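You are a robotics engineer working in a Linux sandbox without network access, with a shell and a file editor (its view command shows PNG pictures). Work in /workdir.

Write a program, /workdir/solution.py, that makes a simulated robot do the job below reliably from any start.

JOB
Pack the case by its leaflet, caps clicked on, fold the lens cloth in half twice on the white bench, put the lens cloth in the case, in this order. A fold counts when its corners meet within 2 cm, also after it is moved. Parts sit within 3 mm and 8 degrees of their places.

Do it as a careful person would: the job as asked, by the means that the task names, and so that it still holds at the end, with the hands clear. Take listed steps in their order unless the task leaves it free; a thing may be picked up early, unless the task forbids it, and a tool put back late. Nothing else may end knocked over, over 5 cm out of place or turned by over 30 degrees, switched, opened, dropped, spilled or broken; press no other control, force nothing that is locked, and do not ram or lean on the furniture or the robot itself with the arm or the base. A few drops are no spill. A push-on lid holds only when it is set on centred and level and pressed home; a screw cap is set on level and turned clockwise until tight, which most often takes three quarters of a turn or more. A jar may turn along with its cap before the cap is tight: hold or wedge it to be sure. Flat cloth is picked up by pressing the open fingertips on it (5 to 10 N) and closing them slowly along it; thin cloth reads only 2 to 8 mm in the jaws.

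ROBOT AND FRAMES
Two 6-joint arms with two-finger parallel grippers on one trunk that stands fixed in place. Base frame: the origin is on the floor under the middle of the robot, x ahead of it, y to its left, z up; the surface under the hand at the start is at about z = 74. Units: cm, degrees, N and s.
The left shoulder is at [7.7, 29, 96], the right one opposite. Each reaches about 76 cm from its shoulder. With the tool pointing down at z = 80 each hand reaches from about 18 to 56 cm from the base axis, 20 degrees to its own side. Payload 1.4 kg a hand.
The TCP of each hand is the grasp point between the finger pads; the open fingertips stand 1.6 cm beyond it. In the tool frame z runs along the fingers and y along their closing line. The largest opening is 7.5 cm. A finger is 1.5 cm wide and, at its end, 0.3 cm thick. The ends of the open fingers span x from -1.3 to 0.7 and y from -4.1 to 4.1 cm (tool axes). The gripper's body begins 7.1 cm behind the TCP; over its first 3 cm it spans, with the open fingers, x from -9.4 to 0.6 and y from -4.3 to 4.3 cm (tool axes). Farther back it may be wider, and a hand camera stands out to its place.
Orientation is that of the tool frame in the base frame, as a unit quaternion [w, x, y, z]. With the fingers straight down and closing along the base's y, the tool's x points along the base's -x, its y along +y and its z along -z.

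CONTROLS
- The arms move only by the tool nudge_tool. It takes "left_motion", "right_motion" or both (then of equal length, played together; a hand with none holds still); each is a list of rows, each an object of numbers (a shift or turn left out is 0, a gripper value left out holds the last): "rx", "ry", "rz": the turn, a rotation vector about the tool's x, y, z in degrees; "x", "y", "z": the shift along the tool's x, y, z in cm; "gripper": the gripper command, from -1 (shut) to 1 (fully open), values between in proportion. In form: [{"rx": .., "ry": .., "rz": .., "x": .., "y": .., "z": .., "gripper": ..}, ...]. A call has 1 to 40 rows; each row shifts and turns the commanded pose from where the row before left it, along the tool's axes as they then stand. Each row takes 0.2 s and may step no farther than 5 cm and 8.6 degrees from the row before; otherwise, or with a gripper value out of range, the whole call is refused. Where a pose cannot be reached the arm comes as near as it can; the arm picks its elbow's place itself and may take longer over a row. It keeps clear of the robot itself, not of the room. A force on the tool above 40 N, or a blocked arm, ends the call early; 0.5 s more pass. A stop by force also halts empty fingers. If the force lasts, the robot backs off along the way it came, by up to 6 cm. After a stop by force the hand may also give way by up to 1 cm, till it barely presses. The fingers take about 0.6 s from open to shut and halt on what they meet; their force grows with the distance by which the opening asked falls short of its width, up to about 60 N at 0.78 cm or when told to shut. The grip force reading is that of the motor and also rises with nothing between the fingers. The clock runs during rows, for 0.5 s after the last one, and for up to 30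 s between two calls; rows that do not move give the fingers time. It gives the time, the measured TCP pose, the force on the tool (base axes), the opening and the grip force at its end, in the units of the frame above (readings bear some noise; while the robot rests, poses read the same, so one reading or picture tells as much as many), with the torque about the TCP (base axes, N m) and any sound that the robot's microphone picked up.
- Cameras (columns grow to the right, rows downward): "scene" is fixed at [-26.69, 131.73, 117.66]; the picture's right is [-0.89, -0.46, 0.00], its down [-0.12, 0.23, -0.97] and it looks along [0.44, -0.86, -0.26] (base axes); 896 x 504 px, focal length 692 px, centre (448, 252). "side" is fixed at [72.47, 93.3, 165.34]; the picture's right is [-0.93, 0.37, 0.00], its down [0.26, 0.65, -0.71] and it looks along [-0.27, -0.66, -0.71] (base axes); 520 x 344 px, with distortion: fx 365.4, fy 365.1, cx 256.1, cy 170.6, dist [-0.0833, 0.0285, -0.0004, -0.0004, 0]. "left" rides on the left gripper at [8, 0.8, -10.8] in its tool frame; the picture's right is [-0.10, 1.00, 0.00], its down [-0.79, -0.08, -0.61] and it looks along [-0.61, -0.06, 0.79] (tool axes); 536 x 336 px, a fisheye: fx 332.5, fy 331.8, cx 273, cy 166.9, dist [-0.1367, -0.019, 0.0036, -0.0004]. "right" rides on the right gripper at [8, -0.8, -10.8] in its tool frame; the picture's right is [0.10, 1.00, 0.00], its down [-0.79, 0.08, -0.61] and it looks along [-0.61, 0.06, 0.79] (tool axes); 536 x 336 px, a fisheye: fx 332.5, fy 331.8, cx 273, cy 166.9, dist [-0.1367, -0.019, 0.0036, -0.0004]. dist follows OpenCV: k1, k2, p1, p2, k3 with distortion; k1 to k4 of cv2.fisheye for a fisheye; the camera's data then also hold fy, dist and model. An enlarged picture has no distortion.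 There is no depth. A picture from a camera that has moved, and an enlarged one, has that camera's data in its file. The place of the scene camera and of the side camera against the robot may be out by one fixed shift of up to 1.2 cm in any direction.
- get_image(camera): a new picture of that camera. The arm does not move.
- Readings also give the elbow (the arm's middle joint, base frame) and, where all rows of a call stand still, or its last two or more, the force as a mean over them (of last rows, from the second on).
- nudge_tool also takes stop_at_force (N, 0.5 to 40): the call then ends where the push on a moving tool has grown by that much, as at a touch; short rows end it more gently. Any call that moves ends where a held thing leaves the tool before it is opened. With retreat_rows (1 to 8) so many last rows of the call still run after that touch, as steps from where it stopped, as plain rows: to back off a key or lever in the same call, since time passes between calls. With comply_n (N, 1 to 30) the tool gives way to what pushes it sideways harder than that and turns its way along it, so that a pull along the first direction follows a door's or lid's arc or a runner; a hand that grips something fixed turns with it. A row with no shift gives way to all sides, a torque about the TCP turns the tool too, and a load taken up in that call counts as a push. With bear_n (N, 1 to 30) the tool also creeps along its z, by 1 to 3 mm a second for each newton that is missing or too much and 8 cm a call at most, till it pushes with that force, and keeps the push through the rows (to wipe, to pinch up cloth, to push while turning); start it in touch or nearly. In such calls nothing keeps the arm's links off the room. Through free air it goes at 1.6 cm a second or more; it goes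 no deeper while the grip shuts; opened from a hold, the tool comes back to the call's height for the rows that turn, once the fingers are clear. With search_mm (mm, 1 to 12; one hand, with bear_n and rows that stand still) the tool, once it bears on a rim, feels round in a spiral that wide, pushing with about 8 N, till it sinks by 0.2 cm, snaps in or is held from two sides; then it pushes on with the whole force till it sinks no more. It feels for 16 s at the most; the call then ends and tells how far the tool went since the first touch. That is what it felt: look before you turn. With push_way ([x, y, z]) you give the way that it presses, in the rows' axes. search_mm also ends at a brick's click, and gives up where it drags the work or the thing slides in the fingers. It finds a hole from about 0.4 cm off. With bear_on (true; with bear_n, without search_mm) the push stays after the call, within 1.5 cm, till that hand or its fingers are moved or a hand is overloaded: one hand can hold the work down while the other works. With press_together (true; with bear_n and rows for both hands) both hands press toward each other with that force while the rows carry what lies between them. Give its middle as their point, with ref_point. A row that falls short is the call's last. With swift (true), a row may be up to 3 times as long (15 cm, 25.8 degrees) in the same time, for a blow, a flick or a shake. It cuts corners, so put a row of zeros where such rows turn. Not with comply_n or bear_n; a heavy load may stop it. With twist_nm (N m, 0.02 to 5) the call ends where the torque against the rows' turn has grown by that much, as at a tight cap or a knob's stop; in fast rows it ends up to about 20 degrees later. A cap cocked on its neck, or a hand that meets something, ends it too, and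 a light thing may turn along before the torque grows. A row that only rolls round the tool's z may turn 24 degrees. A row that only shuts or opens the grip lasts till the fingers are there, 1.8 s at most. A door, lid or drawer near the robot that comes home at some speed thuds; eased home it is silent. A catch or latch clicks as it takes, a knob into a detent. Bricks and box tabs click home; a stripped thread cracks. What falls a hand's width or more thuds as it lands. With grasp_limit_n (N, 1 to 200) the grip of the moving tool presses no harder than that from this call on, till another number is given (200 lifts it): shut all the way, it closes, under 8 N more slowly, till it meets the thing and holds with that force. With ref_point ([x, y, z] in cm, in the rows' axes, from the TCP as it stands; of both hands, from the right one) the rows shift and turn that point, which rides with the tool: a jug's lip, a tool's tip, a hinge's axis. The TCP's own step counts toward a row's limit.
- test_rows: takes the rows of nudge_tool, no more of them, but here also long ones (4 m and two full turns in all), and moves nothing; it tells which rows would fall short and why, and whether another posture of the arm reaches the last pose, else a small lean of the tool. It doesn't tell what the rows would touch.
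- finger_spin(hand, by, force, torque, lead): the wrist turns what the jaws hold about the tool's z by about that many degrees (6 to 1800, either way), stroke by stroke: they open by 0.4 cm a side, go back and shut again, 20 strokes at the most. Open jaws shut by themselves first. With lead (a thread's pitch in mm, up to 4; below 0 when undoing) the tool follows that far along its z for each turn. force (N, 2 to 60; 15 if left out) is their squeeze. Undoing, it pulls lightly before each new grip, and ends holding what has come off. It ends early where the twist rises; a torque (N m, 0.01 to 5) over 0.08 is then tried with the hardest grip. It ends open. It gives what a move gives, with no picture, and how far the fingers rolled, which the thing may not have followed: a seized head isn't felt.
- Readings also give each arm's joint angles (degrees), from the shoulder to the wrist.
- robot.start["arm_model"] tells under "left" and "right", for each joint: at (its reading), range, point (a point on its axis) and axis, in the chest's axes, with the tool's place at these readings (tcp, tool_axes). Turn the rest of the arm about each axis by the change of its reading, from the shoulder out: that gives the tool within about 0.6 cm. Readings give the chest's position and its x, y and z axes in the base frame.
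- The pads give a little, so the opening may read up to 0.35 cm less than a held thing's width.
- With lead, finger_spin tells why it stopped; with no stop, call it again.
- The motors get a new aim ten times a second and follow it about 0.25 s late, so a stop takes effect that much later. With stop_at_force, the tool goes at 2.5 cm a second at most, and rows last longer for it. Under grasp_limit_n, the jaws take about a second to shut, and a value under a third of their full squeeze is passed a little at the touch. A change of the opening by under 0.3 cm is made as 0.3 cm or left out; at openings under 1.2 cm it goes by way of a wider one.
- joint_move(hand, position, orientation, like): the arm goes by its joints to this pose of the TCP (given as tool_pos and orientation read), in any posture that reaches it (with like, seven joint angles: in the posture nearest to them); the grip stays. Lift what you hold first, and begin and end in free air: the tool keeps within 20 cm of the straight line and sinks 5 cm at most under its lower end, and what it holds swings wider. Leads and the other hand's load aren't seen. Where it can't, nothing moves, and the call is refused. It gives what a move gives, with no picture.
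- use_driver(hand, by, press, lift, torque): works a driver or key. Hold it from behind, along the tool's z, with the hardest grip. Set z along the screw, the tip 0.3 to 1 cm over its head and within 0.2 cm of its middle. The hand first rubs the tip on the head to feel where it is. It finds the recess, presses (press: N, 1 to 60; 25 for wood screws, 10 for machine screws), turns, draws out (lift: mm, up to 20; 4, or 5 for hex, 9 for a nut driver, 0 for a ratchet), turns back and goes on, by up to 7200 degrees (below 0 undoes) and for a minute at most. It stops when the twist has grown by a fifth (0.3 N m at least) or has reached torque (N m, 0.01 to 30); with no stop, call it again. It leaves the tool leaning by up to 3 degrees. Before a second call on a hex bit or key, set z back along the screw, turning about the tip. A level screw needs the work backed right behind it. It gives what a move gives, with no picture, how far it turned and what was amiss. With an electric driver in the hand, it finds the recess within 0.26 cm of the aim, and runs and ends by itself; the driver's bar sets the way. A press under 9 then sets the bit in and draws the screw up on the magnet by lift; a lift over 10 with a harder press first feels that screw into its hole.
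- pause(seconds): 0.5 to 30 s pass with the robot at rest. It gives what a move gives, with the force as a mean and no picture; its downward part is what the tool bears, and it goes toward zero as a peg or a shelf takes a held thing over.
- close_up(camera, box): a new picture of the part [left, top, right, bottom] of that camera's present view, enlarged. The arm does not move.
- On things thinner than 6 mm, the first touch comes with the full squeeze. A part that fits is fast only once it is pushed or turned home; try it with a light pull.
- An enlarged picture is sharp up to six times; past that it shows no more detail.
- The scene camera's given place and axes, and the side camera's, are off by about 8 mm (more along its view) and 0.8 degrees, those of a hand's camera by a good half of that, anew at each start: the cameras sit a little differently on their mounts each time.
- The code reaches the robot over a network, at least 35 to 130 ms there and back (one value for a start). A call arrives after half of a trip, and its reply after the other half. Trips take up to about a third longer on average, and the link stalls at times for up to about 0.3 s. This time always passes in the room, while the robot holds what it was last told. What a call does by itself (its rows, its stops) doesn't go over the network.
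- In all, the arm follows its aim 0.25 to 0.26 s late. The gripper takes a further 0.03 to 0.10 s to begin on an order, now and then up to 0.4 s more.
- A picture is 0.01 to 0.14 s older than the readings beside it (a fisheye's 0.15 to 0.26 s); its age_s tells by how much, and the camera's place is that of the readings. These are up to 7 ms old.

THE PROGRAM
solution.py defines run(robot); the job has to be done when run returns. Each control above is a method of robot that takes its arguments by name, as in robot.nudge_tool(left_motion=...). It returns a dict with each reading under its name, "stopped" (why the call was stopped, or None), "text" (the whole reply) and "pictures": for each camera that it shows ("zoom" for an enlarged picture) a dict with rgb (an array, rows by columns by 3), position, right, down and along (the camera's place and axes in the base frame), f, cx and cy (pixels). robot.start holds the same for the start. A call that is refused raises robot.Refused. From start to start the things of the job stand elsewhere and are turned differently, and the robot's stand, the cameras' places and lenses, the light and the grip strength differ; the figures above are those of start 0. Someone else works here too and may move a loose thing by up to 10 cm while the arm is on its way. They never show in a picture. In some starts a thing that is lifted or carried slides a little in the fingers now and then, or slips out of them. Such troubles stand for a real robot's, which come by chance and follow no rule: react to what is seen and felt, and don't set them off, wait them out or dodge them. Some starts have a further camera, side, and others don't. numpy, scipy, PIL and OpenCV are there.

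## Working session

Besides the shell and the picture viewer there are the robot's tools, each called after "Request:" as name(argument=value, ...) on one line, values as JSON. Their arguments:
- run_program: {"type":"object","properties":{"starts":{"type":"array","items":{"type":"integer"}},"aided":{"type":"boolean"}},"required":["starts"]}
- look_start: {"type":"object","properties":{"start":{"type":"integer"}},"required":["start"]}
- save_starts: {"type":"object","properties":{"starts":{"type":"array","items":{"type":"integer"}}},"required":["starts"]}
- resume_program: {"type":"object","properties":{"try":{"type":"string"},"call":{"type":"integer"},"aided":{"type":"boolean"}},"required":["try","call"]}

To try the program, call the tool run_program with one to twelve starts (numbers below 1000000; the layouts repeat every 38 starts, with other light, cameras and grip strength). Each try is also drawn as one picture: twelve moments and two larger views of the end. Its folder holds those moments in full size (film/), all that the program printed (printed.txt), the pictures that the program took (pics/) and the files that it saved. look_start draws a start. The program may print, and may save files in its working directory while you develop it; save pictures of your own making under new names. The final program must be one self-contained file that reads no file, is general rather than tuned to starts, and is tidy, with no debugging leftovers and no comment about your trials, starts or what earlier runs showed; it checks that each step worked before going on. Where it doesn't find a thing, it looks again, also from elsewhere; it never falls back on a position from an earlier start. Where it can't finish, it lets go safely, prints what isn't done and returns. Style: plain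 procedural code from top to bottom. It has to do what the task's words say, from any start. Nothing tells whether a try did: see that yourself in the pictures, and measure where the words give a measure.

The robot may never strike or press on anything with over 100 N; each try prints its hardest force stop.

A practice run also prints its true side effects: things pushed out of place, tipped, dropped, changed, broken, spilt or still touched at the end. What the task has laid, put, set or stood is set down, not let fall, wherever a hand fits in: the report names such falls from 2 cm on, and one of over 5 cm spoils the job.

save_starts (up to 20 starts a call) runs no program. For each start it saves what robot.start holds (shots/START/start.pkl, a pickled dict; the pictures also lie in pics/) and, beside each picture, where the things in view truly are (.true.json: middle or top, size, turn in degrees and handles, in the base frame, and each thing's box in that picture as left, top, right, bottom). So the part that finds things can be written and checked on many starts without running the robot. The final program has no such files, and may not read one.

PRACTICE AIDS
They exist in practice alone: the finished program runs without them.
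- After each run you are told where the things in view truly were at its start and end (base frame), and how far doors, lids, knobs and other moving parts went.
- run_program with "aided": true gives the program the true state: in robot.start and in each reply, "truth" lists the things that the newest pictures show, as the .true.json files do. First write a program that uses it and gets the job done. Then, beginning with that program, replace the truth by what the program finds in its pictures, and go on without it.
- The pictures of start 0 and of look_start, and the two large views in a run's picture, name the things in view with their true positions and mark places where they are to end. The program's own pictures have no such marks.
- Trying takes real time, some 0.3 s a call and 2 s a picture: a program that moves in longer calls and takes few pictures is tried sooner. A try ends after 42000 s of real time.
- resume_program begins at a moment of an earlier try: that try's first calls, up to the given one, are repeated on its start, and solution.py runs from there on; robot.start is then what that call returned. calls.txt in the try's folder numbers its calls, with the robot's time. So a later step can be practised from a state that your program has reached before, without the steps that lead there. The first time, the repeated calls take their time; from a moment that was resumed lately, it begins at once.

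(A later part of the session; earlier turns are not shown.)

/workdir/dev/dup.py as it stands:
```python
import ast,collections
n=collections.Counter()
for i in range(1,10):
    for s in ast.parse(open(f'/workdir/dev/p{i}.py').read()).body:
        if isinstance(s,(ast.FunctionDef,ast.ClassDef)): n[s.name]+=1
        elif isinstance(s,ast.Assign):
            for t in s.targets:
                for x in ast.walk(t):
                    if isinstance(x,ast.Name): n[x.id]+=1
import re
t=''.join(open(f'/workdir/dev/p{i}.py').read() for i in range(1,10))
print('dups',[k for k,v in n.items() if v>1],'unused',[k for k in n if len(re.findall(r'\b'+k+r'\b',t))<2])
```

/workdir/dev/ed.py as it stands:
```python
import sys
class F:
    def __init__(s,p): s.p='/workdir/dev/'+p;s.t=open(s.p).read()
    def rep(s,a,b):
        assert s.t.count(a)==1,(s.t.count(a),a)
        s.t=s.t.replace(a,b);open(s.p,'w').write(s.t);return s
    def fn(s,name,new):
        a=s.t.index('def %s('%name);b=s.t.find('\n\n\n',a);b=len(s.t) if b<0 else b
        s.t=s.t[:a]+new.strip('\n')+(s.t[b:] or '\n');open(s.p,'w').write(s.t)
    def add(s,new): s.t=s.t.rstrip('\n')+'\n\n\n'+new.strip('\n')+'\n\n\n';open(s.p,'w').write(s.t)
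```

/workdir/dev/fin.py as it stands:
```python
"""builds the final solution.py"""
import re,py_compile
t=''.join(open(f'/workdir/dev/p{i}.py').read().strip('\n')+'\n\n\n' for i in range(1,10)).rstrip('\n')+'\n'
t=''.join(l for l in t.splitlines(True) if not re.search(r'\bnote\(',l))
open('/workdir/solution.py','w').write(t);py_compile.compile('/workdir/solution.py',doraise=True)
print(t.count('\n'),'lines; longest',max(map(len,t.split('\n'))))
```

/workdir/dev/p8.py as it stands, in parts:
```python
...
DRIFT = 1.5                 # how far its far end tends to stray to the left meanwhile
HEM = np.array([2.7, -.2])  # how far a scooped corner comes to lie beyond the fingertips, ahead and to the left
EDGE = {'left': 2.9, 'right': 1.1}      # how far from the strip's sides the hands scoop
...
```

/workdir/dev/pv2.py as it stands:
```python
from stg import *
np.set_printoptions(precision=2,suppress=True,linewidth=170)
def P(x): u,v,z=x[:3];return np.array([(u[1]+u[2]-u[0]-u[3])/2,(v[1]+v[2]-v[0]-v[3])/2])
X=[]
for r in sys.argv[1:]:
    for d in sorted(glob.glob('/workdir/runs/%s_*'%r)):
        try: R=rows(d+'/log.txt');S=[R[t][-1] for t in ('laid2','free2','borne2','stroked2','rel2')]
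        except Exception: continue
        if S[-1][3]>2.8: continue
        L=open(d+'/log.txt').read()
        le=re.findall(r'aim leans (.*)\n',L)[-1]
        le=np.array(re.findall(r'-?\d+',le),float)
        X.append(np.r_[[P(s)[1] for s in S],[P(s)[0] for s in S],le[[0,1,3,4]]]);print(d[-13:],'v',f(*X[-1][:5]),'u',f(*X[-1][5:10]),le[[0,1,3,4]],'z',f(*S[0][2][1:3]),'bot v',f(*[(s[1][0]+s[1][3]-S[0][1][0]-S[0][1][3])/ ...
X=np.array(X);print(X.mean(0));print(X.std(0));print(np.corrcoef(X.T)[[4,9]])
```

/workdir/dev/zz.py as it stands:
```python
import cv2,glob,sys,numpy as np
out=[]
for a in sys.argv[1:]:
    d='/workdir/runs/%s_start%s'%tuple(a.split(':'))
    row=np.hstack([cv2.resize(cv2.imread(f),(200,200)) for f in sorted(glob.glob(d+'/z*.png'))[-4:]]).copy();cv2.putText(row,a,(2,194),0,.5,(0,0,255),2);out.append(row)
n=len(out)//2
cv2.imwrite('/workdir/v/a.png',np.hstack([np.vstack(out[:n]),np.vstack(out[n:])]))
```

```bash
cd /workdir/dev; python3 stg.py 125; python3 pv2.py 125 2>/dev/null | cut -c1-75; for s in 4453 4450; do grep -v '^   !' ../runs/125_start$s/log.txt | cut -c1-170 | tail -24 | grep -v cost; done; python3 zz.py 125:4453 125:4450 125:4455 125:4472
```

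```text
125:4407 |st +.3 +.6 n -.0 |sh +.2 +.6 z 0.2 0.0 w 0.45 0.44 |wa +.2 +.6 |rel 03 +.9 +.7 12 +.9 -.2 P -.1 +.5 z 1.1 1.3 = 1.6
125:4450 |st +.6 +.3 n -.1 |sh +.2 +.7 z 0.6 0.0 w 0.49 0.43 |wa +.0 +.7 |rel 03 +.7 +.6 12 +.7 -.2 P -.1 +1.1 z 1.1 1.4 = 2.0
125:4453 |st +.8 +.7 n -.3 |sh +.2 +1.2 z 1.2 0.6 w 0.40 0.42 |wa +.4 +1.4 |rel 03 +.7 +1.3 12 +1.7 -.3 P -1.6 +2.0 z 1.2 1.0 = 3.6
125:4455 |st +.4 +.0 n -.1 |sh +.5 +.2 z 0.5 0.1 w 0.49 0.41 |wa +.4 +.1 |rel 03 +.5 +.2 12 +.6 -.4 P -.2 +.1 z 1.0 1.4 = 1.4
125:4457 |st +.5 +.1 n -.1 |sh +.5 +.1 z 0.6 0.1 w 0.46 0.46 |wa +.4 +.2 |rel 03 +.6 +.1 12 +.6 -.2 P -.2 +.6 z 1.2 1.4 = 1.6
125:4462 |st +.4 +.3 n -.2 |sh +.4 +.4 z 0.4 0.0 w 0.44 0.44 |wa +.3 +.3 |rel 03 +.6 +.4 12 +.6 -.1 P +.1 -.2 z 1.1 1.3 = 1.2
125:4468 |st +.7 -.2 n +.0 |sh +.6 +.0 z 1.4 1.3 w 0.39 0.39 |wa +.6 +.8 |rel 03 +1.3 +.6 12 +1.2 +.0 P -.5 +.0 z 1.2 0.8 = 1.8
125:4472 |st +.7 -.3 n -.1 |sh +.4 +.2 z 3.1 0.1 w 0.31 0.39 |wa +.5 +.3 |rel 03 +.6 +.3 12 +.7 +.0 P +1.1 -.2 z 0.3 1.2 = 1.7
125:4474 |st +.5 +.5 n -.0 |sh +.4 +.6 z 0.8 0.0 w 0.44 0.44 |wa +.4 +.6 |rel 03 +.4 +.5 12 +.9 -.1 P +.3 +.3 z 1.0 1.4 = 1.4
125:4476 |st +.1 +.2 n -.3 |sh +.0 +.3 z 0.8 1.3 w 0.40 0.43 |wa +.0 +.3 |rel 03 +.2 +.3 12 +.5 -.1 P -.0 +.8 z 0.8 0.6 = 1.2
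125:4477 |st -.1 +1.1 n -.1 |sh -.3 +1.2 z 0.6 1.2 w 0.32 0.36 |wa -.3 +1.2 |rel 03 +.3 +1.2 12 +1.0 -.3 P -.3 -.3 z 1.1 0.4 = 1.3
125:4479 |st +.2 +.2 n -.1 |sh +.2 +.3 z 0.3 0.1 w 0.48 0.48 |wa +.2 +.3 |rel 03 +.3 +.3 12 +.2 -.1 P +.2 +.5 z 0.9 1.2 = 1.3
125_start4407 v +.3 +.5 +.4 +.6 +.5 u -3.3 -1.1 -1.2 -.2 -.1 [ 0. 35.  0. 4
125_start4450 v +.4 +.9 +.9 +1.1 +1.1 u -3.3 -1.4 -1.3 -.5 -.1 [ 0. 35.  0.
125_start4455 v +.2 +.2 +.2 +.1 +.1 u -3.1 -1.1 -1.1 -.3 -.2 [ 0. 35.  0. 4
125_start4457 v -.2 +.2 +.3 +.6 +.6 u -3.1 -1.2 -1.2 -.3 -.2 [ 0. 35.  0. 4
125_start4462 v -.5 -.3 -.3 -.1 -.2 u -3.2 -1.1 -1.2 -.1 +.1 [ 0. 35.  0. 4
125_start4468 v -.3 +.0 -.0 +.0 +.0 u -3.2 -1.0 -1.0 -.5 -.5 [ 0. 35.  0. 4
125_start4472 v -.5 -.4 -.3 -.1 -.2 u -2.6 +.4 +.5 +.9 +1.1 [ 0. 35.  0. 40
125_start4474 v -.0 +.2 +.3 +.4 +.3 u -3.0 -.6 -.6 +.1 +.3 [ 0. 35.  0. 40.
125_start4476 v -.3 +.5 +.5 +.9 +.8 u -3.3 -.8 -.7 -.1 -.0 [ 0. 35.  0. 40.
125_start4477 v -.5 -.3 -.3 -.2 -.3 u -3.3 -.9 -.8 -.3 -.3 [ 0. 35.  0. 40.
125_start4479 v -.3 +.2 +.4 +.6 +.5 u -3.5 -1.1 -1.1 -.3 +.2 [ 0. 35.  0. 4
[-0.16  0.15  0.2   0.35  0.3  -3.19 -0.9  -0.89 -0.14  0.03  0.   35.    0
[0.31 0.36 0.36 0.41 0.43 0.23 0.46 0.5  0.37 0.38 0.   0.   0.   0.  ]
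[[ 0.64  0.96  0.98  0.99  1.   -0.49 -0.53 -0.48 -0.38 -0.26   nan   nan  
 [-0.26 -0.36 -0.29 -0.18 -0.26  0.65  0.84  0.82  0.94  1.     nan   nan  
aim leans [ 0. 35.  0.] [ 0. 40.  0.]
aim right [31.83 14.51] [31.55 15.22]
aim left [32.23 28.2 ] [32.13 27.95]
landed2 u [28.9  0.7  0.  28.1] v [ 0.2  0.2  0.  -0.5] z [0.2 0.1 0.1 0.1] max 28.9 w 5.89 5.89 [ 0.8 -1.3 -0.6] 98
aim jam right 0.99
aim jam right 0.42
shut2   u [28.   3.   1.6 27.8] v [ 0.5 -0.8 -0.7 -0.7] z [0.1 1.2 0.6 0.1] max 26.5 w 0.4 0.42 [ 3.3 -1.7 -0.5] 109
aim behind 0.0 0.0
lifted2 u [28.   3.7  2.8 27.8] v [ 0.6 -0.9 -0.6 -0.7] z [0.1 5.1 4.8 0.1] max 25.7 w 0.38 0.4 [ 3.9 -1.8  3.5] 112
way2    u [15.4 -0.3 -1.  15. ] v [ 2.1 -0.8 -0.3  0.7] z [ 0.1 11.6 11.4  0.1] max 20.1 w 0.38 0.42 [-0.2 -1.8 10.3] 116
aim far [47.07 29.26] 88.31531524658203 None None None
aim far [47.07 29.26] 88.31531524658203 None None None
aim far [47.07 29.26] 88.31531524658203 [47.2  30.31] [47.18 14.36] [47.63 29.55]
aim far [47.2  30.31] 89.93215286239983 [47.3  30.71] [47.03 14.07] [47.05 29.26]
aim far [47.3  30.71] 89.07152724243058 2.9
laid2   u [15.6 12.4 11.8 15.1] v [2.  2.1 1.8 0.7] z [0.1 2.2 2.7 0.1] max 4.6 w 0.38 0.42 [12.6  1.1  0.8] 132
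free2   u [15.6 14.1 12.4 15.1] v [2.  3.1 3.  0.7] z [0.1 1.4 1.  0.1] max 3.7 w 3.51 3.51 [12.3  1.   5.5] 137
borne2  u [15.6 14.  12.3 15.1] v [2.  3.1 3.2 0.7] z [0.1 1.4 1.  0.1] max 3.9 w 1.22 1.22 [ 9.5  1.4 -0.4] 149
stroked2 u [15.2 14.  12.  14.6] v [2.  3.2 3.3 0.7] z [0.1 1.2 0.9 0.1] max 3.8 w 7.24 7.22 [12.   1.3  6.5] 151
rel2    u [16.9 15.8 14.1 16.2] v [ 1.1  2.3  2.6 -0.2] z [0.1 1.2 1.  0.1] max 3.6 w 1.23 7.22 [10.   1.5  6.2] 160
STAGE PACKET call 167 315.4 893 (array([40.95, 22.34]), 88.40885925292969, 14.591401100158691, 14.81353759765625)
landed2 u [28.7  0.4  0.  28.1] v [ 0.1 -0.1  0.  -0.2] z [0.2 0.2 0.1 0.1] max 28.7 w 5.89 5.89 [-0.3 -2.3 -0.4] 89
aim jam left 0.97
aim jam left 0.97
shut2   u [28.3  3.   2.2 27.9] v [ 0.  -0.1 -0.4 -0.3] z [0.2 2.2 0.5 0.1] max 26.1 w 0.97 0.43 [ 2.6 -2.3  0.3] 97
aim behind 1.0 0.0
lifted2 u [28.3  3.6  0.4 27.9] v [ 0.  -0.1 -1.  -0.3] z [0.2 6.3 0.2 0.1] max 27.9 w 0.97 0.43 [ 3.4 -2.3  4.4] 100
aim left [34.95 24.47] [34.8  24.14]
landed2 u [28.2  0.1 -0.1 27.9] v [ 0.3 -0.5 -0.6 -0.3] z [0.2 0.2 0.1 0.1] max 28.3 w 5.87 0.43 [-0.2 -2.8 -0.3] 111
shut2   u [27.8  2.4  3.1 27.6] v [ 0.6 -0.8 -0.5 -0.1] z [0.2 0.6 0.  0.1] max 25.5 w 0.49 0.43 [ 2.5 -2.8 -0.3] 118
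aim behind 0.0 0.0
lifted2 u [27.8  3.1  3.8 27.6] v [ 0.6 -0.8 -0.5 -0.1] z [0.2 4.4 3.8 0.1] max 25.1 w 0.49 0.43 [ 3.2 -2.7  3.6] 121
way2    u [15.1 -1.1 -0.5 15.1] v [ 1.6 -1.  -0.6  0.9] z [ 0.2 11.2 10.6  0.1] max 19.8 w 0.49 0.43 [-0.9 -2.9 10.2] 125
aim far [50.23 23.39] 80.35195922851562 None None None
aim far [50.23 23.39] 80.35195922851562 [50.17 23.66] [47.76  8.29] [50.4  23.82]
aim far [50.17 23.66] 81.08845050851126 [50.07 23.67] [47.85  8.22] [50.29 23.79]
aim far [50.07 23.67] 81.8225827477792 [50.51 23.56] [47.76  7.93] [50.   23.53]
aim far [50.51 23.56] 80.01668489204934 2.8
laid2   u [15.7 11.7 12.4 15.1] v [1.6 1.5 1.8 0.9] z [0.2 1.5 0.9 0.1] max 4.2 w 0.49 0.43 [11.9 -0.5  0.6] 139
free2   u [15.7 14.8 13.2 15.1] v [1.6 2.1 2.1 0.9] z [0.2 1.6 1.7 0.1] max 2.9 w 3.53 3.53 [12.  -0.3  5.2] 144
borne2  u [15.7 14.8 13.3 15.1] v [1.6 2.1 2.2 0.9] z [0.2 1.6 1.7 0.1] max 2.8 w 1.22 1.21 [ 9.  -0.5 -0.3] 154
stroked2 u [15.4 15.1 14.2 14.8] v [1.5 2.2 2.3 0.8] z [0.2 1.1 1.4 0.1] max 2.0 w 7.22 7.16 [11.9 -0.5  6.6] 156
rel2    u [17.1 17.  16.3 16.4] v [0.7 1.4 1.6 0.1] z [0.2 1.1 1.4 0.1] max 2.0 w 1.22 7.16 [10.1 -0.3  6.4] 165
STAGE PACKET call 172 321.9 955 (array([43.57, 17.29]), 75.96376037597656, 15.022278785705566, 13.930869102478027)
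```

View /workdir/v/a.png

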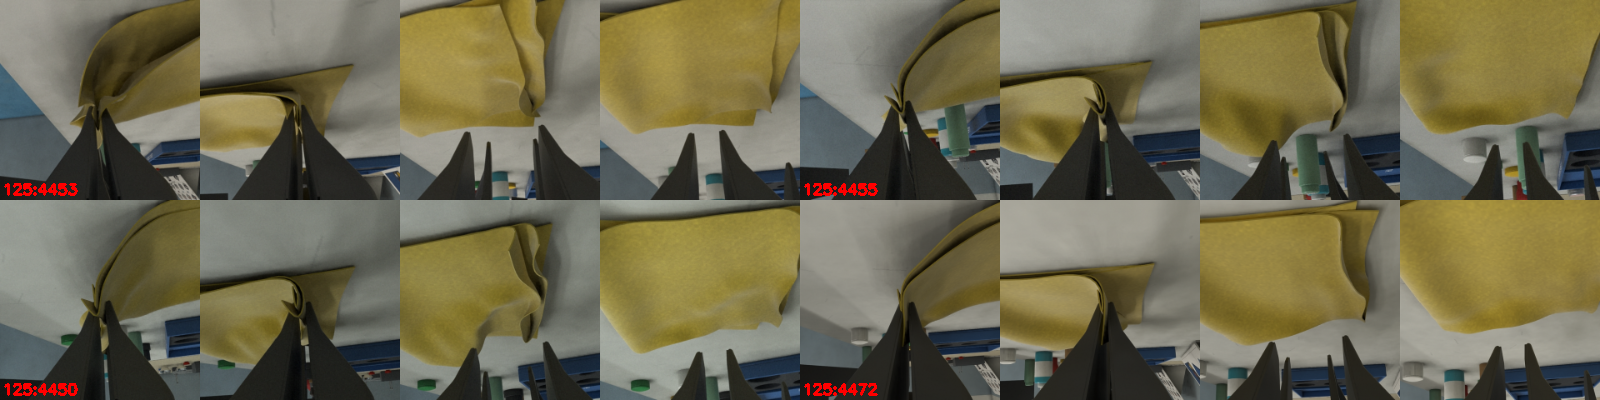

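```bash
cd /workdir/dev; for d in ../runs/125_*; do echo ${d: -4}; grep 'aim far' $d/log.txt | sed -E 's/aim far//; s/([0-9]+\.[0-9])[0-9]+/\1/g' ; done | awk '{printf "%s\n",$0}' | head -80; grep -c jam ../runs/12[1345]_*/log.txt | grep -v ':0'; grep 'behind' ../runs/12[1345]_*/log.txt | grep -v '0.0 0.0'
```

```text
4407
 [40.9 25.4] 110.0 None None None
 [40.9 25.4] 110.0 [41.2 25.1] None None
 [41.2 25.1] 109.0 [41.3 25.1] [47.0 10.1] [41.8 25.2]
 [41.3 25.1] 110.6 [41.4 25.3] [47.1  9.6 ] [41.5 24.5 ]
 [41.4 25.3] 110.0 2.8
4450
 [50.2 23.3] 80.3 None None None
 [50.2 23.3] 80.3 [50.1 23.6] [47.7  8.2] [50.4  23.8]
 [50.1 23.6] 81.0 [50.0 23.6] [47.8  8.2] [50.2 23.7]
 [50.0 23.6] 81.8 [50.5 23.5] [47.7  7.9] [50.   23.5]
 [50.5 23.5] 80.0 2.8
4453
 [47.0 29.2] 88.3 None None None
 [47.0 29.2] 88.3 None None None
 [47.0 29.2] 88.3 [47.2  30.3] [47.1 14.3] [47.6 29.5]
 [47.2  30.3] 89.9 [47.3  30.7] [47.0 14.0] [47.0 29.2]
 [47.3  30.7] 89.0 2.9
4455
 [48.7 20.2] 89.4 None None None
 [48.7 20.2] 89.4 [48.6 19.5] None None
 [48.6 19.5] 87.4 [48.6 19.4] None None
 [48.6 19.4] 87.0 [48.8 19.6] [47.9  3.1] [48.7 18.8]
 [48.8 19.6] 87.0 3.0
4457
 [48.0 22.0] 88.3 None None None
 [48.0 22.0] 88.3 [47.9 21.4] None None
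 [47.9 21.4] 86.6 [47.8 21.4] [47.5  5.7] [48.4 21.3]
 [47.8 21.4] 88.8 [48.0 21.4] [47.8   5.4] [48.1 21.1]
 [48.0 21.4] 89.0 3.2
4462
 [48.0 23.7] 89.4 None [48.5  8.5 ] [48.7 24.4]
 [48.7 24.4] 91.2 None [48.6  8.5] [48.3 24.4]
 [48.3 24.4] 91.3 [47.5 24.1] [48.7  8.4] [48.3 24.3]
 [47.5 24.1] 94.3 [47.7 24.0] [48.8  8.1] [47.6 24.0]
 [47.7 24.0] 93.9 3.4
4468
 [48.2 28.2] 89.4 None None None
 [48.2 28.2] 89.4 [47.8 28.6] [49.4 13.6] [49.5 29.3]
 [47.8 28.6] 94.4 [47.7 28.6] [49.3 13.9] [48.1 29.5]
 [47.7 28.6] 96.2 [48.3 28.7] [49.   13.3] [47.3  28.9]
 [48.3 28.7] 92.3 3.2
4472
 [49.0 25.5] 88.9 None None None
 [49.0 25.5] 88.9 [48.8 24.5] [48.8  8.9] [49.1 25.0]
 [48.8 24.5] 89.8 [48.9 24.1] [48.7  8.5] [48.7 24.6]
 [48.9 24.1] 89.2 [48.7 24.4] [48.6  8.2] [48.8 24.3]
 [48.7 24.4] 89.8 2.8
4474
 [40.0 22.0] 109.5 [41.0 20.3] None None
 [41.0 20.3] 104.0 [41.1 20.3] None None
 [41.1 20.3] 104.1 [41.1 20.4] [45.9  5.7] [42.0 21.0]
 [41.1 20.4] 108.0 [41.1 20.5] [46.1  5.2] [41.2 20.2]
 [41.1 20.5] 108.0 3.1
4476
 [47.8 23.7] 88.9 None [48.3 10.0] [48.6 25.8]
 [48.6 25.8] 94.6 None [48.7 10.3] [47.4 26.0]
 [47.4 26.0] 95.5 [47.2 26.  ] [48.5  9.8] [47.   25.6]
 [47.2 26.  ] 94.4 [47.5 26.1] [48.6  9.5] [47.3 25.3 ]
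 [47.5 26.1] 93.8 2.9
4477
 [51.8  23.0] 89.3 None None None
 [51.8  23.0] 89.3 None [53.3  6.9] [53.5 22.4 ]
 [53.5 22.4 ] 87.7 [53.3 22.5] [53.2  6.7 ] [53.8 22.1]
 [53.3 22.5] 89.5 [53.6 22.5] [53.0  6.6] [53.1 22.0]
 [53.6 22.5] 87.7 3.5
4479
 [48.7 20.2] 90.0 None None None
 [48.7 20.2] 90.0 None [48.8   4.5] [48.8  20.0]
 [48.8  20.0] 89.4 [48.4 20.2] [48.1  3.8] [48.2 19.3]
 [48.4 20.2] 88.9 [48.6  20.3] [48.1  3.6] [48.4 19.1]
 [48.6  20.3] 88.5 3.1
../runs/121_start4401/log.txt:4
../runs/123_start4379/log.txt:2
../runs/123_start4401/log.txt:4
../runs/125_start4450/log.txt:2
../runs/125_start4453/log.txt:2
../runs/121_start4401/log.txt:aim behind 0.89 0.0
../runs/123_start4377/log.txt:aim behind 1.0 0.0
../runs/123_start4379/log.txt:aim behind 1.0 0.0
../runs/123_start4401/log.txt:aim behind 1.0 0.0
../runs/125_start4450/log.txt:aim behind 1.0 0.0
```

```bash
cd /workdir/dev; python3 - <<'E'
from ed import F
F('p8.py').rep("np.array([2.7, -.2])","np.array([2.6, -.1])")
E
cp p8.py p8_v25.py; python3 fin.py; python3 dup.py; cp ../solution.py final_v3.py; wc -l ../solution.py; grep -n "note\|DRIFT" ../solution.py; diff final_v2.py final_v3.py; timeout 550 python3 mock.py 11 | tail -3
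```

```text
2241 lines; longest 133
dups [] unused []
2241 ../solution.py
1645:DRIFT = 1.5                 # how far its far end tends to stray to the left meanwhile
2082:    far, pivot = spots(piece, 1, 1) + [[-pull, DRIFT], [-pull - 20, DRIFT]] @ axes_of(line)
1084,1085c1084,1085
<         'tin cap': (2.4, (.2,), 35), 'swab cap': (1.39, (.25,), 35), 'cleaner cap': (1.44, (.5, 1.1), 35)}
< PITCHES = (-42, -34, -10, 0, 10, 20, 28, 35, 41, 46, 50, 54, 58)
---
>         'tin cap': (2.4, (.2,), 35), 'swab cap': (1.39, (.25, .55), 35), 'cleaner cap': (1.44, (.5, 1.1), 35)}
> PITCHES = (-42, -34, -10, 0, 10, 20, 28, 35, 41, 46, 50, 52, 54, 58)
1145c1145
<         if by_stand < cost:
---
>         if max(by_stand, arrive[last, 0] + pause[last, k] + .3) < cost:
1633c1633
< INSET, PAST, ROLL = {'left': .65, 'right': 1.2}, {'left': .45, 'right': -.13}, {'left': 15, 'right': 45}
---
> INSET, PAST, ROLL = {'left': .65, 'right': 1.2}, {'left': .38, 'right': -.1}, {'left': 15, 'right': 45}
1645c1645,1646
< HEM = np.array([3, .33])    # how far a scooped corner comes to lie beyond the fingertips, ahead and to the left
---
> DRIFT = 1.5                 # how far its far end tends to stray to the left meanwhile
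> HEM = np.array([2.6, -.1])  # how far a scooped corner comes to lie beyond the fingertips, ahead and to the left
1657a1659,1663
> def axes_of(line):
>     """The directions ahead and to the left, for a line that runs from right to left."""
>     return direction(line + np.array([-90, 0]))
> 
> 
2004c2010
<     axes = direction(line + np.array([-90, 0]))
---
>     axes = axes_of(line)
2056a2063,2072
> def see_far_end(far, line, width, pivot):
>     """The loose corner at the far end of the half-lifted strip and that end's line; the strip swings about the pivot."""
>     across = (width + 1.5) * direction(line)        # the bulge of the crease makes the strip look wider
>     left, right = see_corner(look('left'), far, line - 45), see_corner(look('right'), far - across, line - 135, height=1.2)
>     if left is not None and right is not None:
>         return left, line + np.clip(bearing(left - right) - line, -5, 5)
>     seen = left if left is not None else far if right is None else right + across
>     return seen, line + bearing(seen - pivot) - bearing(far - pivot)
> 
> 
2058c2074
<     """Lays the strip's near end on its far end and strokes it flat."""
---
>     """Lays the strip's near end on its far end, coming straight along it so that the fold is square, and strokes it flat."""
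2060d2075
<     axes = direction(line + np.array([-90, 0]))
2064c2079
<     span, turn = norm(across) - .2, 0
---
>     span = norm(across) - .2
2066,2074c2081,2087
<         move_line(np.r_[start + along * axes[0], BENCH + z], bearing(across), span, leans)
<     far = spots(piece, 1, 1) + [-pull, 2.4] @ axes
<     for along, aside, z in (-5, 1.5, 5), (-2.5, 1.5, 2.7), (0, .5, 1.8), (0, 0, .8):
<         end = far + ([along, aside - inset] - HEM) @ axes - span / 2 * direction(line + turn)
<         poses = move_line(np.r_[end, BENCH + z], line + turn, span, leans, STRICT)
<         seen = see_corner(look('left'), far, line - 45) if aside else None
<         far = far if seen is None else seen
<         other = see_corner(look('right'), far - width * axes[1], line - 135, height=1.2) if aside and not along else None
<         turn = turn if other is None else np.clip(bearing(far - other) - line, -6, 6)
---
>         move_line(np.r_[start + along * direction(line - 90), BENCH + z], bearing(across), span, leans)
>     far, pivot = spots(piece, 1, 1) + [[-pull, DRIFT], [-pull - 20, DRIFT]] @ axes_of(line)
>     for along, z in (-7, 7), (-5, 5), (-2.5, 2.7), (0, 1.8), (0, .8):
>         end = far + ([along, -inset - span / 2] - HEM) @ axes_of(line)
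>         poses = move_line(np.r_[end, BENCH + z], line, span, leans, STRICT)
>         if z > 1:
>             far, line = see_far_end(far, line, width, pivot)
2077c2090
<     smooth_hem(poses, axes)
---
>     smooth_hem(poses, axes_of(line))
2080c2093
<     return far - [length / 4, width / 2] @ axes, line, width, length / 2
---
>     return far - [length / 4, width / 2] @ axes_of(line), line, width, length / 2
Not done: packing the case, folding the cloth, putting the cloth in the case, as the swab cap does not get into its place.
MOCK 11 done 236 calls 413 s sim 147 s real
```

```bash
cd /workdir/dev; cat mock.py | head -120; sed -n 1,140p p5.py
```

```text
"""kinematic stand-in for the robot, to catch crashes offline: python3 mock.py layout [file]"""
import sys,os,pickle,time,numpy as np,cv2
os.chdir('/workdir');sys.path.insert(0,'dev')
from lay import truth
M={};exec(open('dev/p1.py').read()+open('dev/p2.py').read(),M);globals().update({k:v for k,v in M.items() if k[0]!='_'})
NAMES={'polish tin':'tin','eye loupe':'loupe','lens brush':'brush','dust blower':'blower','swab tube':'swab tube','lens cleaner':'cleaner','cleaner cap':'cleaner cap','swab cap':'swab cap','polish cap':'tin cap','blue case':'case'}
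M['hand_hulls']=lambda w:[ConvexHull([[x,k*(w/2+y),z] for z,xs,ys in ((1.55,(.65,-.8),(0,.3)),(-7.1,(.7,-9.4),(0,2.2))) for x in xs for y in ys]).equations for k in (1,-1)]
class Robot:
    class Refused(Exception): pass
    def __init__(s,lay):
        s.T=truth(lay);s.scene={NAMES[n]:shift(t['centre'][0],t['centre'][1],74) for n,t in s.T.items() if n in NAMES}
        s.cmd={h:tool([30.6,12.9*SIDE[h],95.9]) for h in SIDE};s.q={h:joints_for(h,s.cmd[h]) for h in SIDE};s.w={h:7.5 for h in SIDE};s.t=0;s.held={};s.n=0
        s.start=s.reply();s.start['truth']=list(s.T.values())
    def reply(s,text=''):
        r={'stopped':None,'text':text,'time_s':s.t}
        for h in SIDE:
            T=forward(h,s.q[h]);r.update({h+'_tool_pos':T[:3,3],h+'_orientation':np.roll(Rotation.from_matrix(T[:3,:3]).as_quat(),1),h+'_width':s.w[h],h+'_joint angles':np.insert(s.q[h],2,0),h+'_wrist_force':np.zeros(3),h+'_gripper_force':0,h+'_moment':np.zeros(3)})
        r['truth']=[{'name':k,'centre':apply(s.scene[n],[0,0,1.2 if n=='case' else SHAPE[n][:,0].max()/2]),'tilt':0} for k,n in NAMES.items()]
        return r
    def floor(s,n,P):
        c=apply(inv(s.scene['case']),P[:3,3])
        if n+' cap' not in SHAPE and n not in POCKET:
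            b={'tin cap':'tin','swab cap':'swab tube','cleaner cap':'cleaner'}[n]
            if norm(s.scene[b][:2,3]-P[:2,3])<1: return s.scene[b][2,3]+{'tin':2.4,'swab tube':5.9,'cleaner':6.0}[b]
        if (abs(c[:2])<CASE_HALF).all(): return 74+(CASE_FLOOR if n in POCKET and norm(c[:2]-POCKET[n][:2])<.3 else FOAM_TOP)
        return 74
    def step(s,h,g=None):
        q=joints_for(h,s.cmd[h])
        if not np.isfinite(q).all(): print('MOCK unreachable',h,s.cmd[h][:3,3]);return
        d=np.array([.15,.9,.3,.45,.45,.4]);q=q-[0,-.15,0,0,0,0];s.q[h]=np.clip(np.clip(s.q[h],q-d,q+d),*LIMITS.T);T=forward(h,s.q[h])
        if h in s.held:
            n,G=s.held[h];P=T@G;f=s.floor(n,P)
            if P[2,3]<f:
                T=shift(0,0,f-P[2,3])@T;s.q[h]=joints_for(h,T)
            s.scene[n]=T@G
        z=apply(T,[.7,0,1.6])[2]
        if z<74.1: T=shift(0,0,74.1-z)@T;s.q[h]=joints_for(h,T)
        if g is not None:
            w=(g+1)*3.75;s.w[h]=max(w,.2*(z<74.5))
            for n in SHAPE:
                p=apply(inv(s.scene[n]),apply(T,[0,0,.8]));R=SHAPE[n][:,1].max()
                if norm(p[:2])<1.2 and -.3<p[2]<SHAPE[n][:,0].max()+.3 and (h not in s.held or s.held[h][0]==n):
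                    if w<2*R:
                        s.w[h]=2*R-.1
                        if h not in s.held: G=inv(T)@s.scene[n];G[1,3]=0;s.held[h]=(n,G)
                    elif h in s.held: del s.held[h];P=s.scene[n];s.scene[n]=shift(P[0,3],P[1,3],s.floor(n,P))
    def nudge_tool(s,left_motion=None,right_motion=None,**k):
        s.n+=1
        for h,rows in (('left',left_motion),('right',right_motion)):
            assert rows is None or 0<len(rows)<=40
            for r in rows or []:
                v=np.array([r.get(a,0) for a in ('x','y','z','rx','ry','rz')]);assert norm(v[:3])<=5 and norm(v[3:])<=8.6,v
                s.cmd[h]=s.cmd[h]@twist(v);s.step(h,r.get('gripper'));s.t+=.2
        s.t+=.6;return s.reply('heard: snap' if any('cap' in n and s.scene[n][2,3]<s.floor(n,s.scene[n])+.02 and s.scene[n][2,3]>76 for n,_ in s.held.values()) else '')
    def pause(s,seconds): s.t+=seconds;return s.reply()
    def joint_move(s,hand,position,orientation,like=None):
        s.cmd[hand]=pose(Rotation.from_quat(np.roll(orientation,-1)).as_matrix(),position);s.step(hand);s.t+=1;return s.reply()
    def cam(s,h):
        z=unit(np.array([-.61,-.06*SIDE[h],.79]));x=unit(np.cross([-.79,-.08*SIDE[h],-.61],z));T=forward(h,s.q[h])
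        return {'tool':T,'camera':T@pose(np.array([x,np.cross(z,x),z]).T,[8,.8*SIDE[h],-10.8]),'opening':s.w[h],'other hand':(forward(OTHER[h],s.q[OTHER[h]]),s.w[OTHER[h]]),'f':np.array([332.5,332.5]),'centre':np.array([273,167.]),'dist':np.array([-.1367,-.019,.0036,-.0004]),'image':np.zeros((336,536,3))}
    def draw(s,v):
        h,w=v['image'].shape[:2];U=np.mgrid[:h,:w][::-1].reshape(2,-1).T.astype(float);i,c=expect(v,U,s.scene)
        d=rays(v,U);o=v['camera'][:3,3];P=o+d*((74-o[2])/d[:,2:]);C=np.array(s.T['lens cloth']['corners'])[:,:2]
        ins=np.array([np.cross(C[j]-C[j-1],P[:,:2]-C[j-1]) for j in range(4)]);c[(i==-1)&((ins>0).all(0)|(ins<0).all(0))]=COLOUR['cloth']
        c[(i==-1)&(P[:,0]<s.scene['case'][0,3]-31)]=(.3,.6,.8);c[i==-2]=.22
        T=v['camera'];p={'rgb':cv2.GaussianBlur((c.reshape(h,w,3)*170+np.random.randn(h,w,3)*3).clip(0,255),(0,0),.7).astype(np.uint8),'position':T[:3,3],'right':T[:3,0],'down':T[:3,1],'along':T[:3,2],'f':v['f'][0],'cx':v['centre'][0],'cy':v['centre'][1]}
        if v['dist'] is not None: p.update(model='fisheye',dist=v['dist'],fy=v['f'][1])
        return p
    def get_image(s,camera): return {'pictures':{camera:s.draw(s.cam(camera))} if camera in SIDE else {camera:s.draw(s.cam('left'))},'truth':[s.T['lens cloth']]}
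    def close_up(s,camera,box):
        if camera not in SIDE: return {'pictures':{'zoom':s.draw(s.cam('left'))}}
        v=s.cam(camera);assert 0<=box[0]<box[2]<=536 and 0<=box[1]<box[3]<=336,box
        z=rays(v,np.array([(box[0]+box[2])/2,(box[1]+box[3])/2]));x=unit(np.cross(v['camera'][:3,1],z));v['camera'][:3,:3]=np.array([x,np.cross(z,x),z]).T
        v.update(dist=None,f=np.full(2,332.*300/(box[2]-box[0])),centre=np.full(2,150.),image=np.zeros((300,300,3)));return {'pictures':{'zoom':s.draw(v)}}
if __name__=='__main__':
    import warnings;warnings.simplefilter('ignore',DeprecationWarning)
    src=open('solution.py').read();os.makedirs('/tmp/mock',exist_ok=True)
    for lay in sys.argv[1:]:
        os.chdir('/workdir');R=Robot(int(lay));D='/tmp/mock'+(lay if os.environ.get('SEP') else '');os.makedirs(D,exist_ok=True);os.chdir(D);G={};exec(compile(src,'/workdir/solution.py','exec'),G);t0=time.time();G['run'](R)
        print('MOCK',lay,'done',R.n,'calls',round(R.t),'s sim',round(time.time()-t0),'s real')
# ---------------------------------------------------------------- planning the packing

ORDER = ('loupe', 'tin', 'blower', 'brush', 'cleaner', 'swab tube', 'tin cap', 'swab cap', 'cleaner cap')
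# For each cap: the part it closes, the height of its seat on that part and the height of the neck's top.
CAP = {'tin cap': ('tin', 2.37, 3.2), 'swab cap': ('swab tube', 5.92, 6.86), 'cleaner cap': ('cleaner', 6.04, 7.04)}
# For each part: the radius where it is held, heights of the fingertips over its foot, and the squeeze (N).
HOLD = {'loupe': (1.8, (2.0,), 45), 'tin': (2.3, (1.5,), 45), 'blower': (2.25, (2.3, 3.0), 25),
        'brush': (1.1, (2.2, 3.0), 45), 'cleaner': (1.68, (2.6, 3.9), 40), 'swab tube': (1.28, (2.8, 4.1), 40),
        'tin cap': (2.4, (.2,), 35), 'swab cap': (1.39, (.25, .55), 35), 'cleaner cap': (1.44, (.5, 1.1), 35)}
PITCHES = (-42, -34, -10, 0, 10, 20, 28, 35, 41, 46, 50, 52, 54, 58)
TURNS = np.array([twist([0, 0, 0, 0, 0, yaw]) for yaw in range(-180, 180, 10)])
EYE = np.array([8, 0, -10.8])       # the hand's camera in the tool frame


def goal_of(name):
    """Where a part belongs."""
    if name in CAP:
        return goal_of(CAP[name][0]) @ shift(z=CAP[name][1])
    return W['scene']['case'] @ shift(*POCKET[name][:2], CASE_FLOOR)


def hold_of(name, tip, pitch):
    """The tool's pose in the frame of a part that it holds with its fingertips at this height."""
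    s, c = np.sin(np.radians(pitch)), np.cos(np.radians(pitch))
    return tool([-(.9 if name in CAP or name == 'tin' else .5) * s, 0, tip + 1.6 * c + .75 * abs(s)], 0, pitch)


def hold_costs(hand, name, hold, frames, spare):
    """For each pose of the part, the least cost at which the hand holds it so, and the index of the turn for that."""
    poses = np.array(frames)[:, None] @ TURNS @ hold
    room = np.minimum(joint_room(hand, poses), joint_room(hand, shift(z=4) @ poses) + 2)
    cost = np.where((room > -4) & (poses[..., 2, 2] < -.45),
                    1.2 * np.exp(-room / 6) + 3 * (room < 0) + .001 * abs(joints_for(hand, poses)[..., 5]), np.inf)
    fine = np.isfinite(cost)
    if fine.any():
        body = np.vstack([hand_points(2 * HOLD[name][0] + spare), [(11.5, y, -21) for y in (-3.5, 0, 3.5)]])
        sight = placed_points(poses[fine], np.outer(np.linspace(.25, 1, 7), EYE - [0, 0, 4]))
        cost[fine] += (crowding(placed_points(poses[fine], body), [name])
                       + .6 * (floor_under(sight, 0, [name]) > sight[..., 2]).any(1))
    return cost.min(1), cost.argmin(1)


def free_stands(name):
    """Poses in which the part could stand on the bench for a while."""
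    places = apply(W['scene']['case'], grid_points(np.arange(-26, 7, 4), np.arange(-30, 27, 4), 0))
    return [shift(*p) for p in places[(floor_under(places, 5.5, [name]) == BENCH) & (places[:, 0] > W['front'] + 4)]
            if not len(W['cloth']) or cv2.pointPolygonTest(np.float32(W['cloth']), tuple(p[:2]), True) < -4]


def plan_move(name):
    """The hand, its hold, and the part's pose at both ends of the move: to its place, or to a stand on the way there."""
    holds = [(hand, hold_of(name, tip, pitch), .05 * (hand != W['active']) + (pitch - 12) ** 2 / 5000 + tip / 20
              + .3 * sum(miss[:2] == (name, hand) and abs(miss[2] - pitch) < 9 for miss in W['missed']))
             for hand in SIDE for tip in HOLD[name][1] for pitch in PITCHES]
    start, goal, extra = W['scene'][name], goal_of(name), np.array([h[2] for h in holds])

    def costs(frames, spare):
        return map(np.array, zip(*(hold_costs(hand, name, hold, frames, spare) for hand, hold, _ in holds)))

    (leave, leave_turn), (arrive, arrive_turn) = costs([start], 1.6), costs([goal], .7)
    i = (leave[:, 0] + arrive[:, 0] + extra).argmin()
    cost, end = leave[i, 0] + arrive[i, 0], goal @ TURNS[arrive_turn[i, 0]]
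    stands = free_stands(name) if cost > leave.min() + arrive.min() + .6 else []
    if stands:
        pause, pause_turn = costs(stands, 1.6)
        first, second = pause + leave + extra[:, None], pause + arrive + extra[:, None]
        k = (first.min(0) + second.min(0)).argmin()
        j, last = first[:, k].argmin(), second[:, k].argmin()
        by_stand = max(leave[j, 0], pause[j, k]) + max(arrive[last, 0], pause[last, k]) + .3
        if max(by_stand, arrive[last, 0] + pause[last, k] + .3) < cost:
            i, cost, end = j, by_stand, stands[k] @ TURNS[pause_turn[j, k]]
    if cost > 12:
        raise Trouble('no hand can bring the %s to its place' % name)
    return *holds[i][:2], start @ TURNS[leave_turn[i, 0]], end


def plan_stand(hand, name):
    """The best pose in which to stand the held part on the bench, as upright as the hand can have it."""
    pitch = heading(inv(W['grip']))[1]
    lean = twist([0, 0, 0, 0, pitch - np.clip(pitch, PITCHES[0], PITCHES[-2]), 0])
    lean[2, 3] = -apply(lean, part_points(name))[:, 2].min()
    stands = np.reshape(free_stands(name), (-1, 4, 4))
    cost, turn = hold_costs(hand, name, lean @ inv(W['grip']), stands, 1.6)
    cost += norm(stands[:, :3, 3] - tool_now(hand)[:3, 3]) / 50
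    return cheapest(zip(cost, stands @ TURNS[turn] @ lean), 'set the %s down' % name)[0]
```

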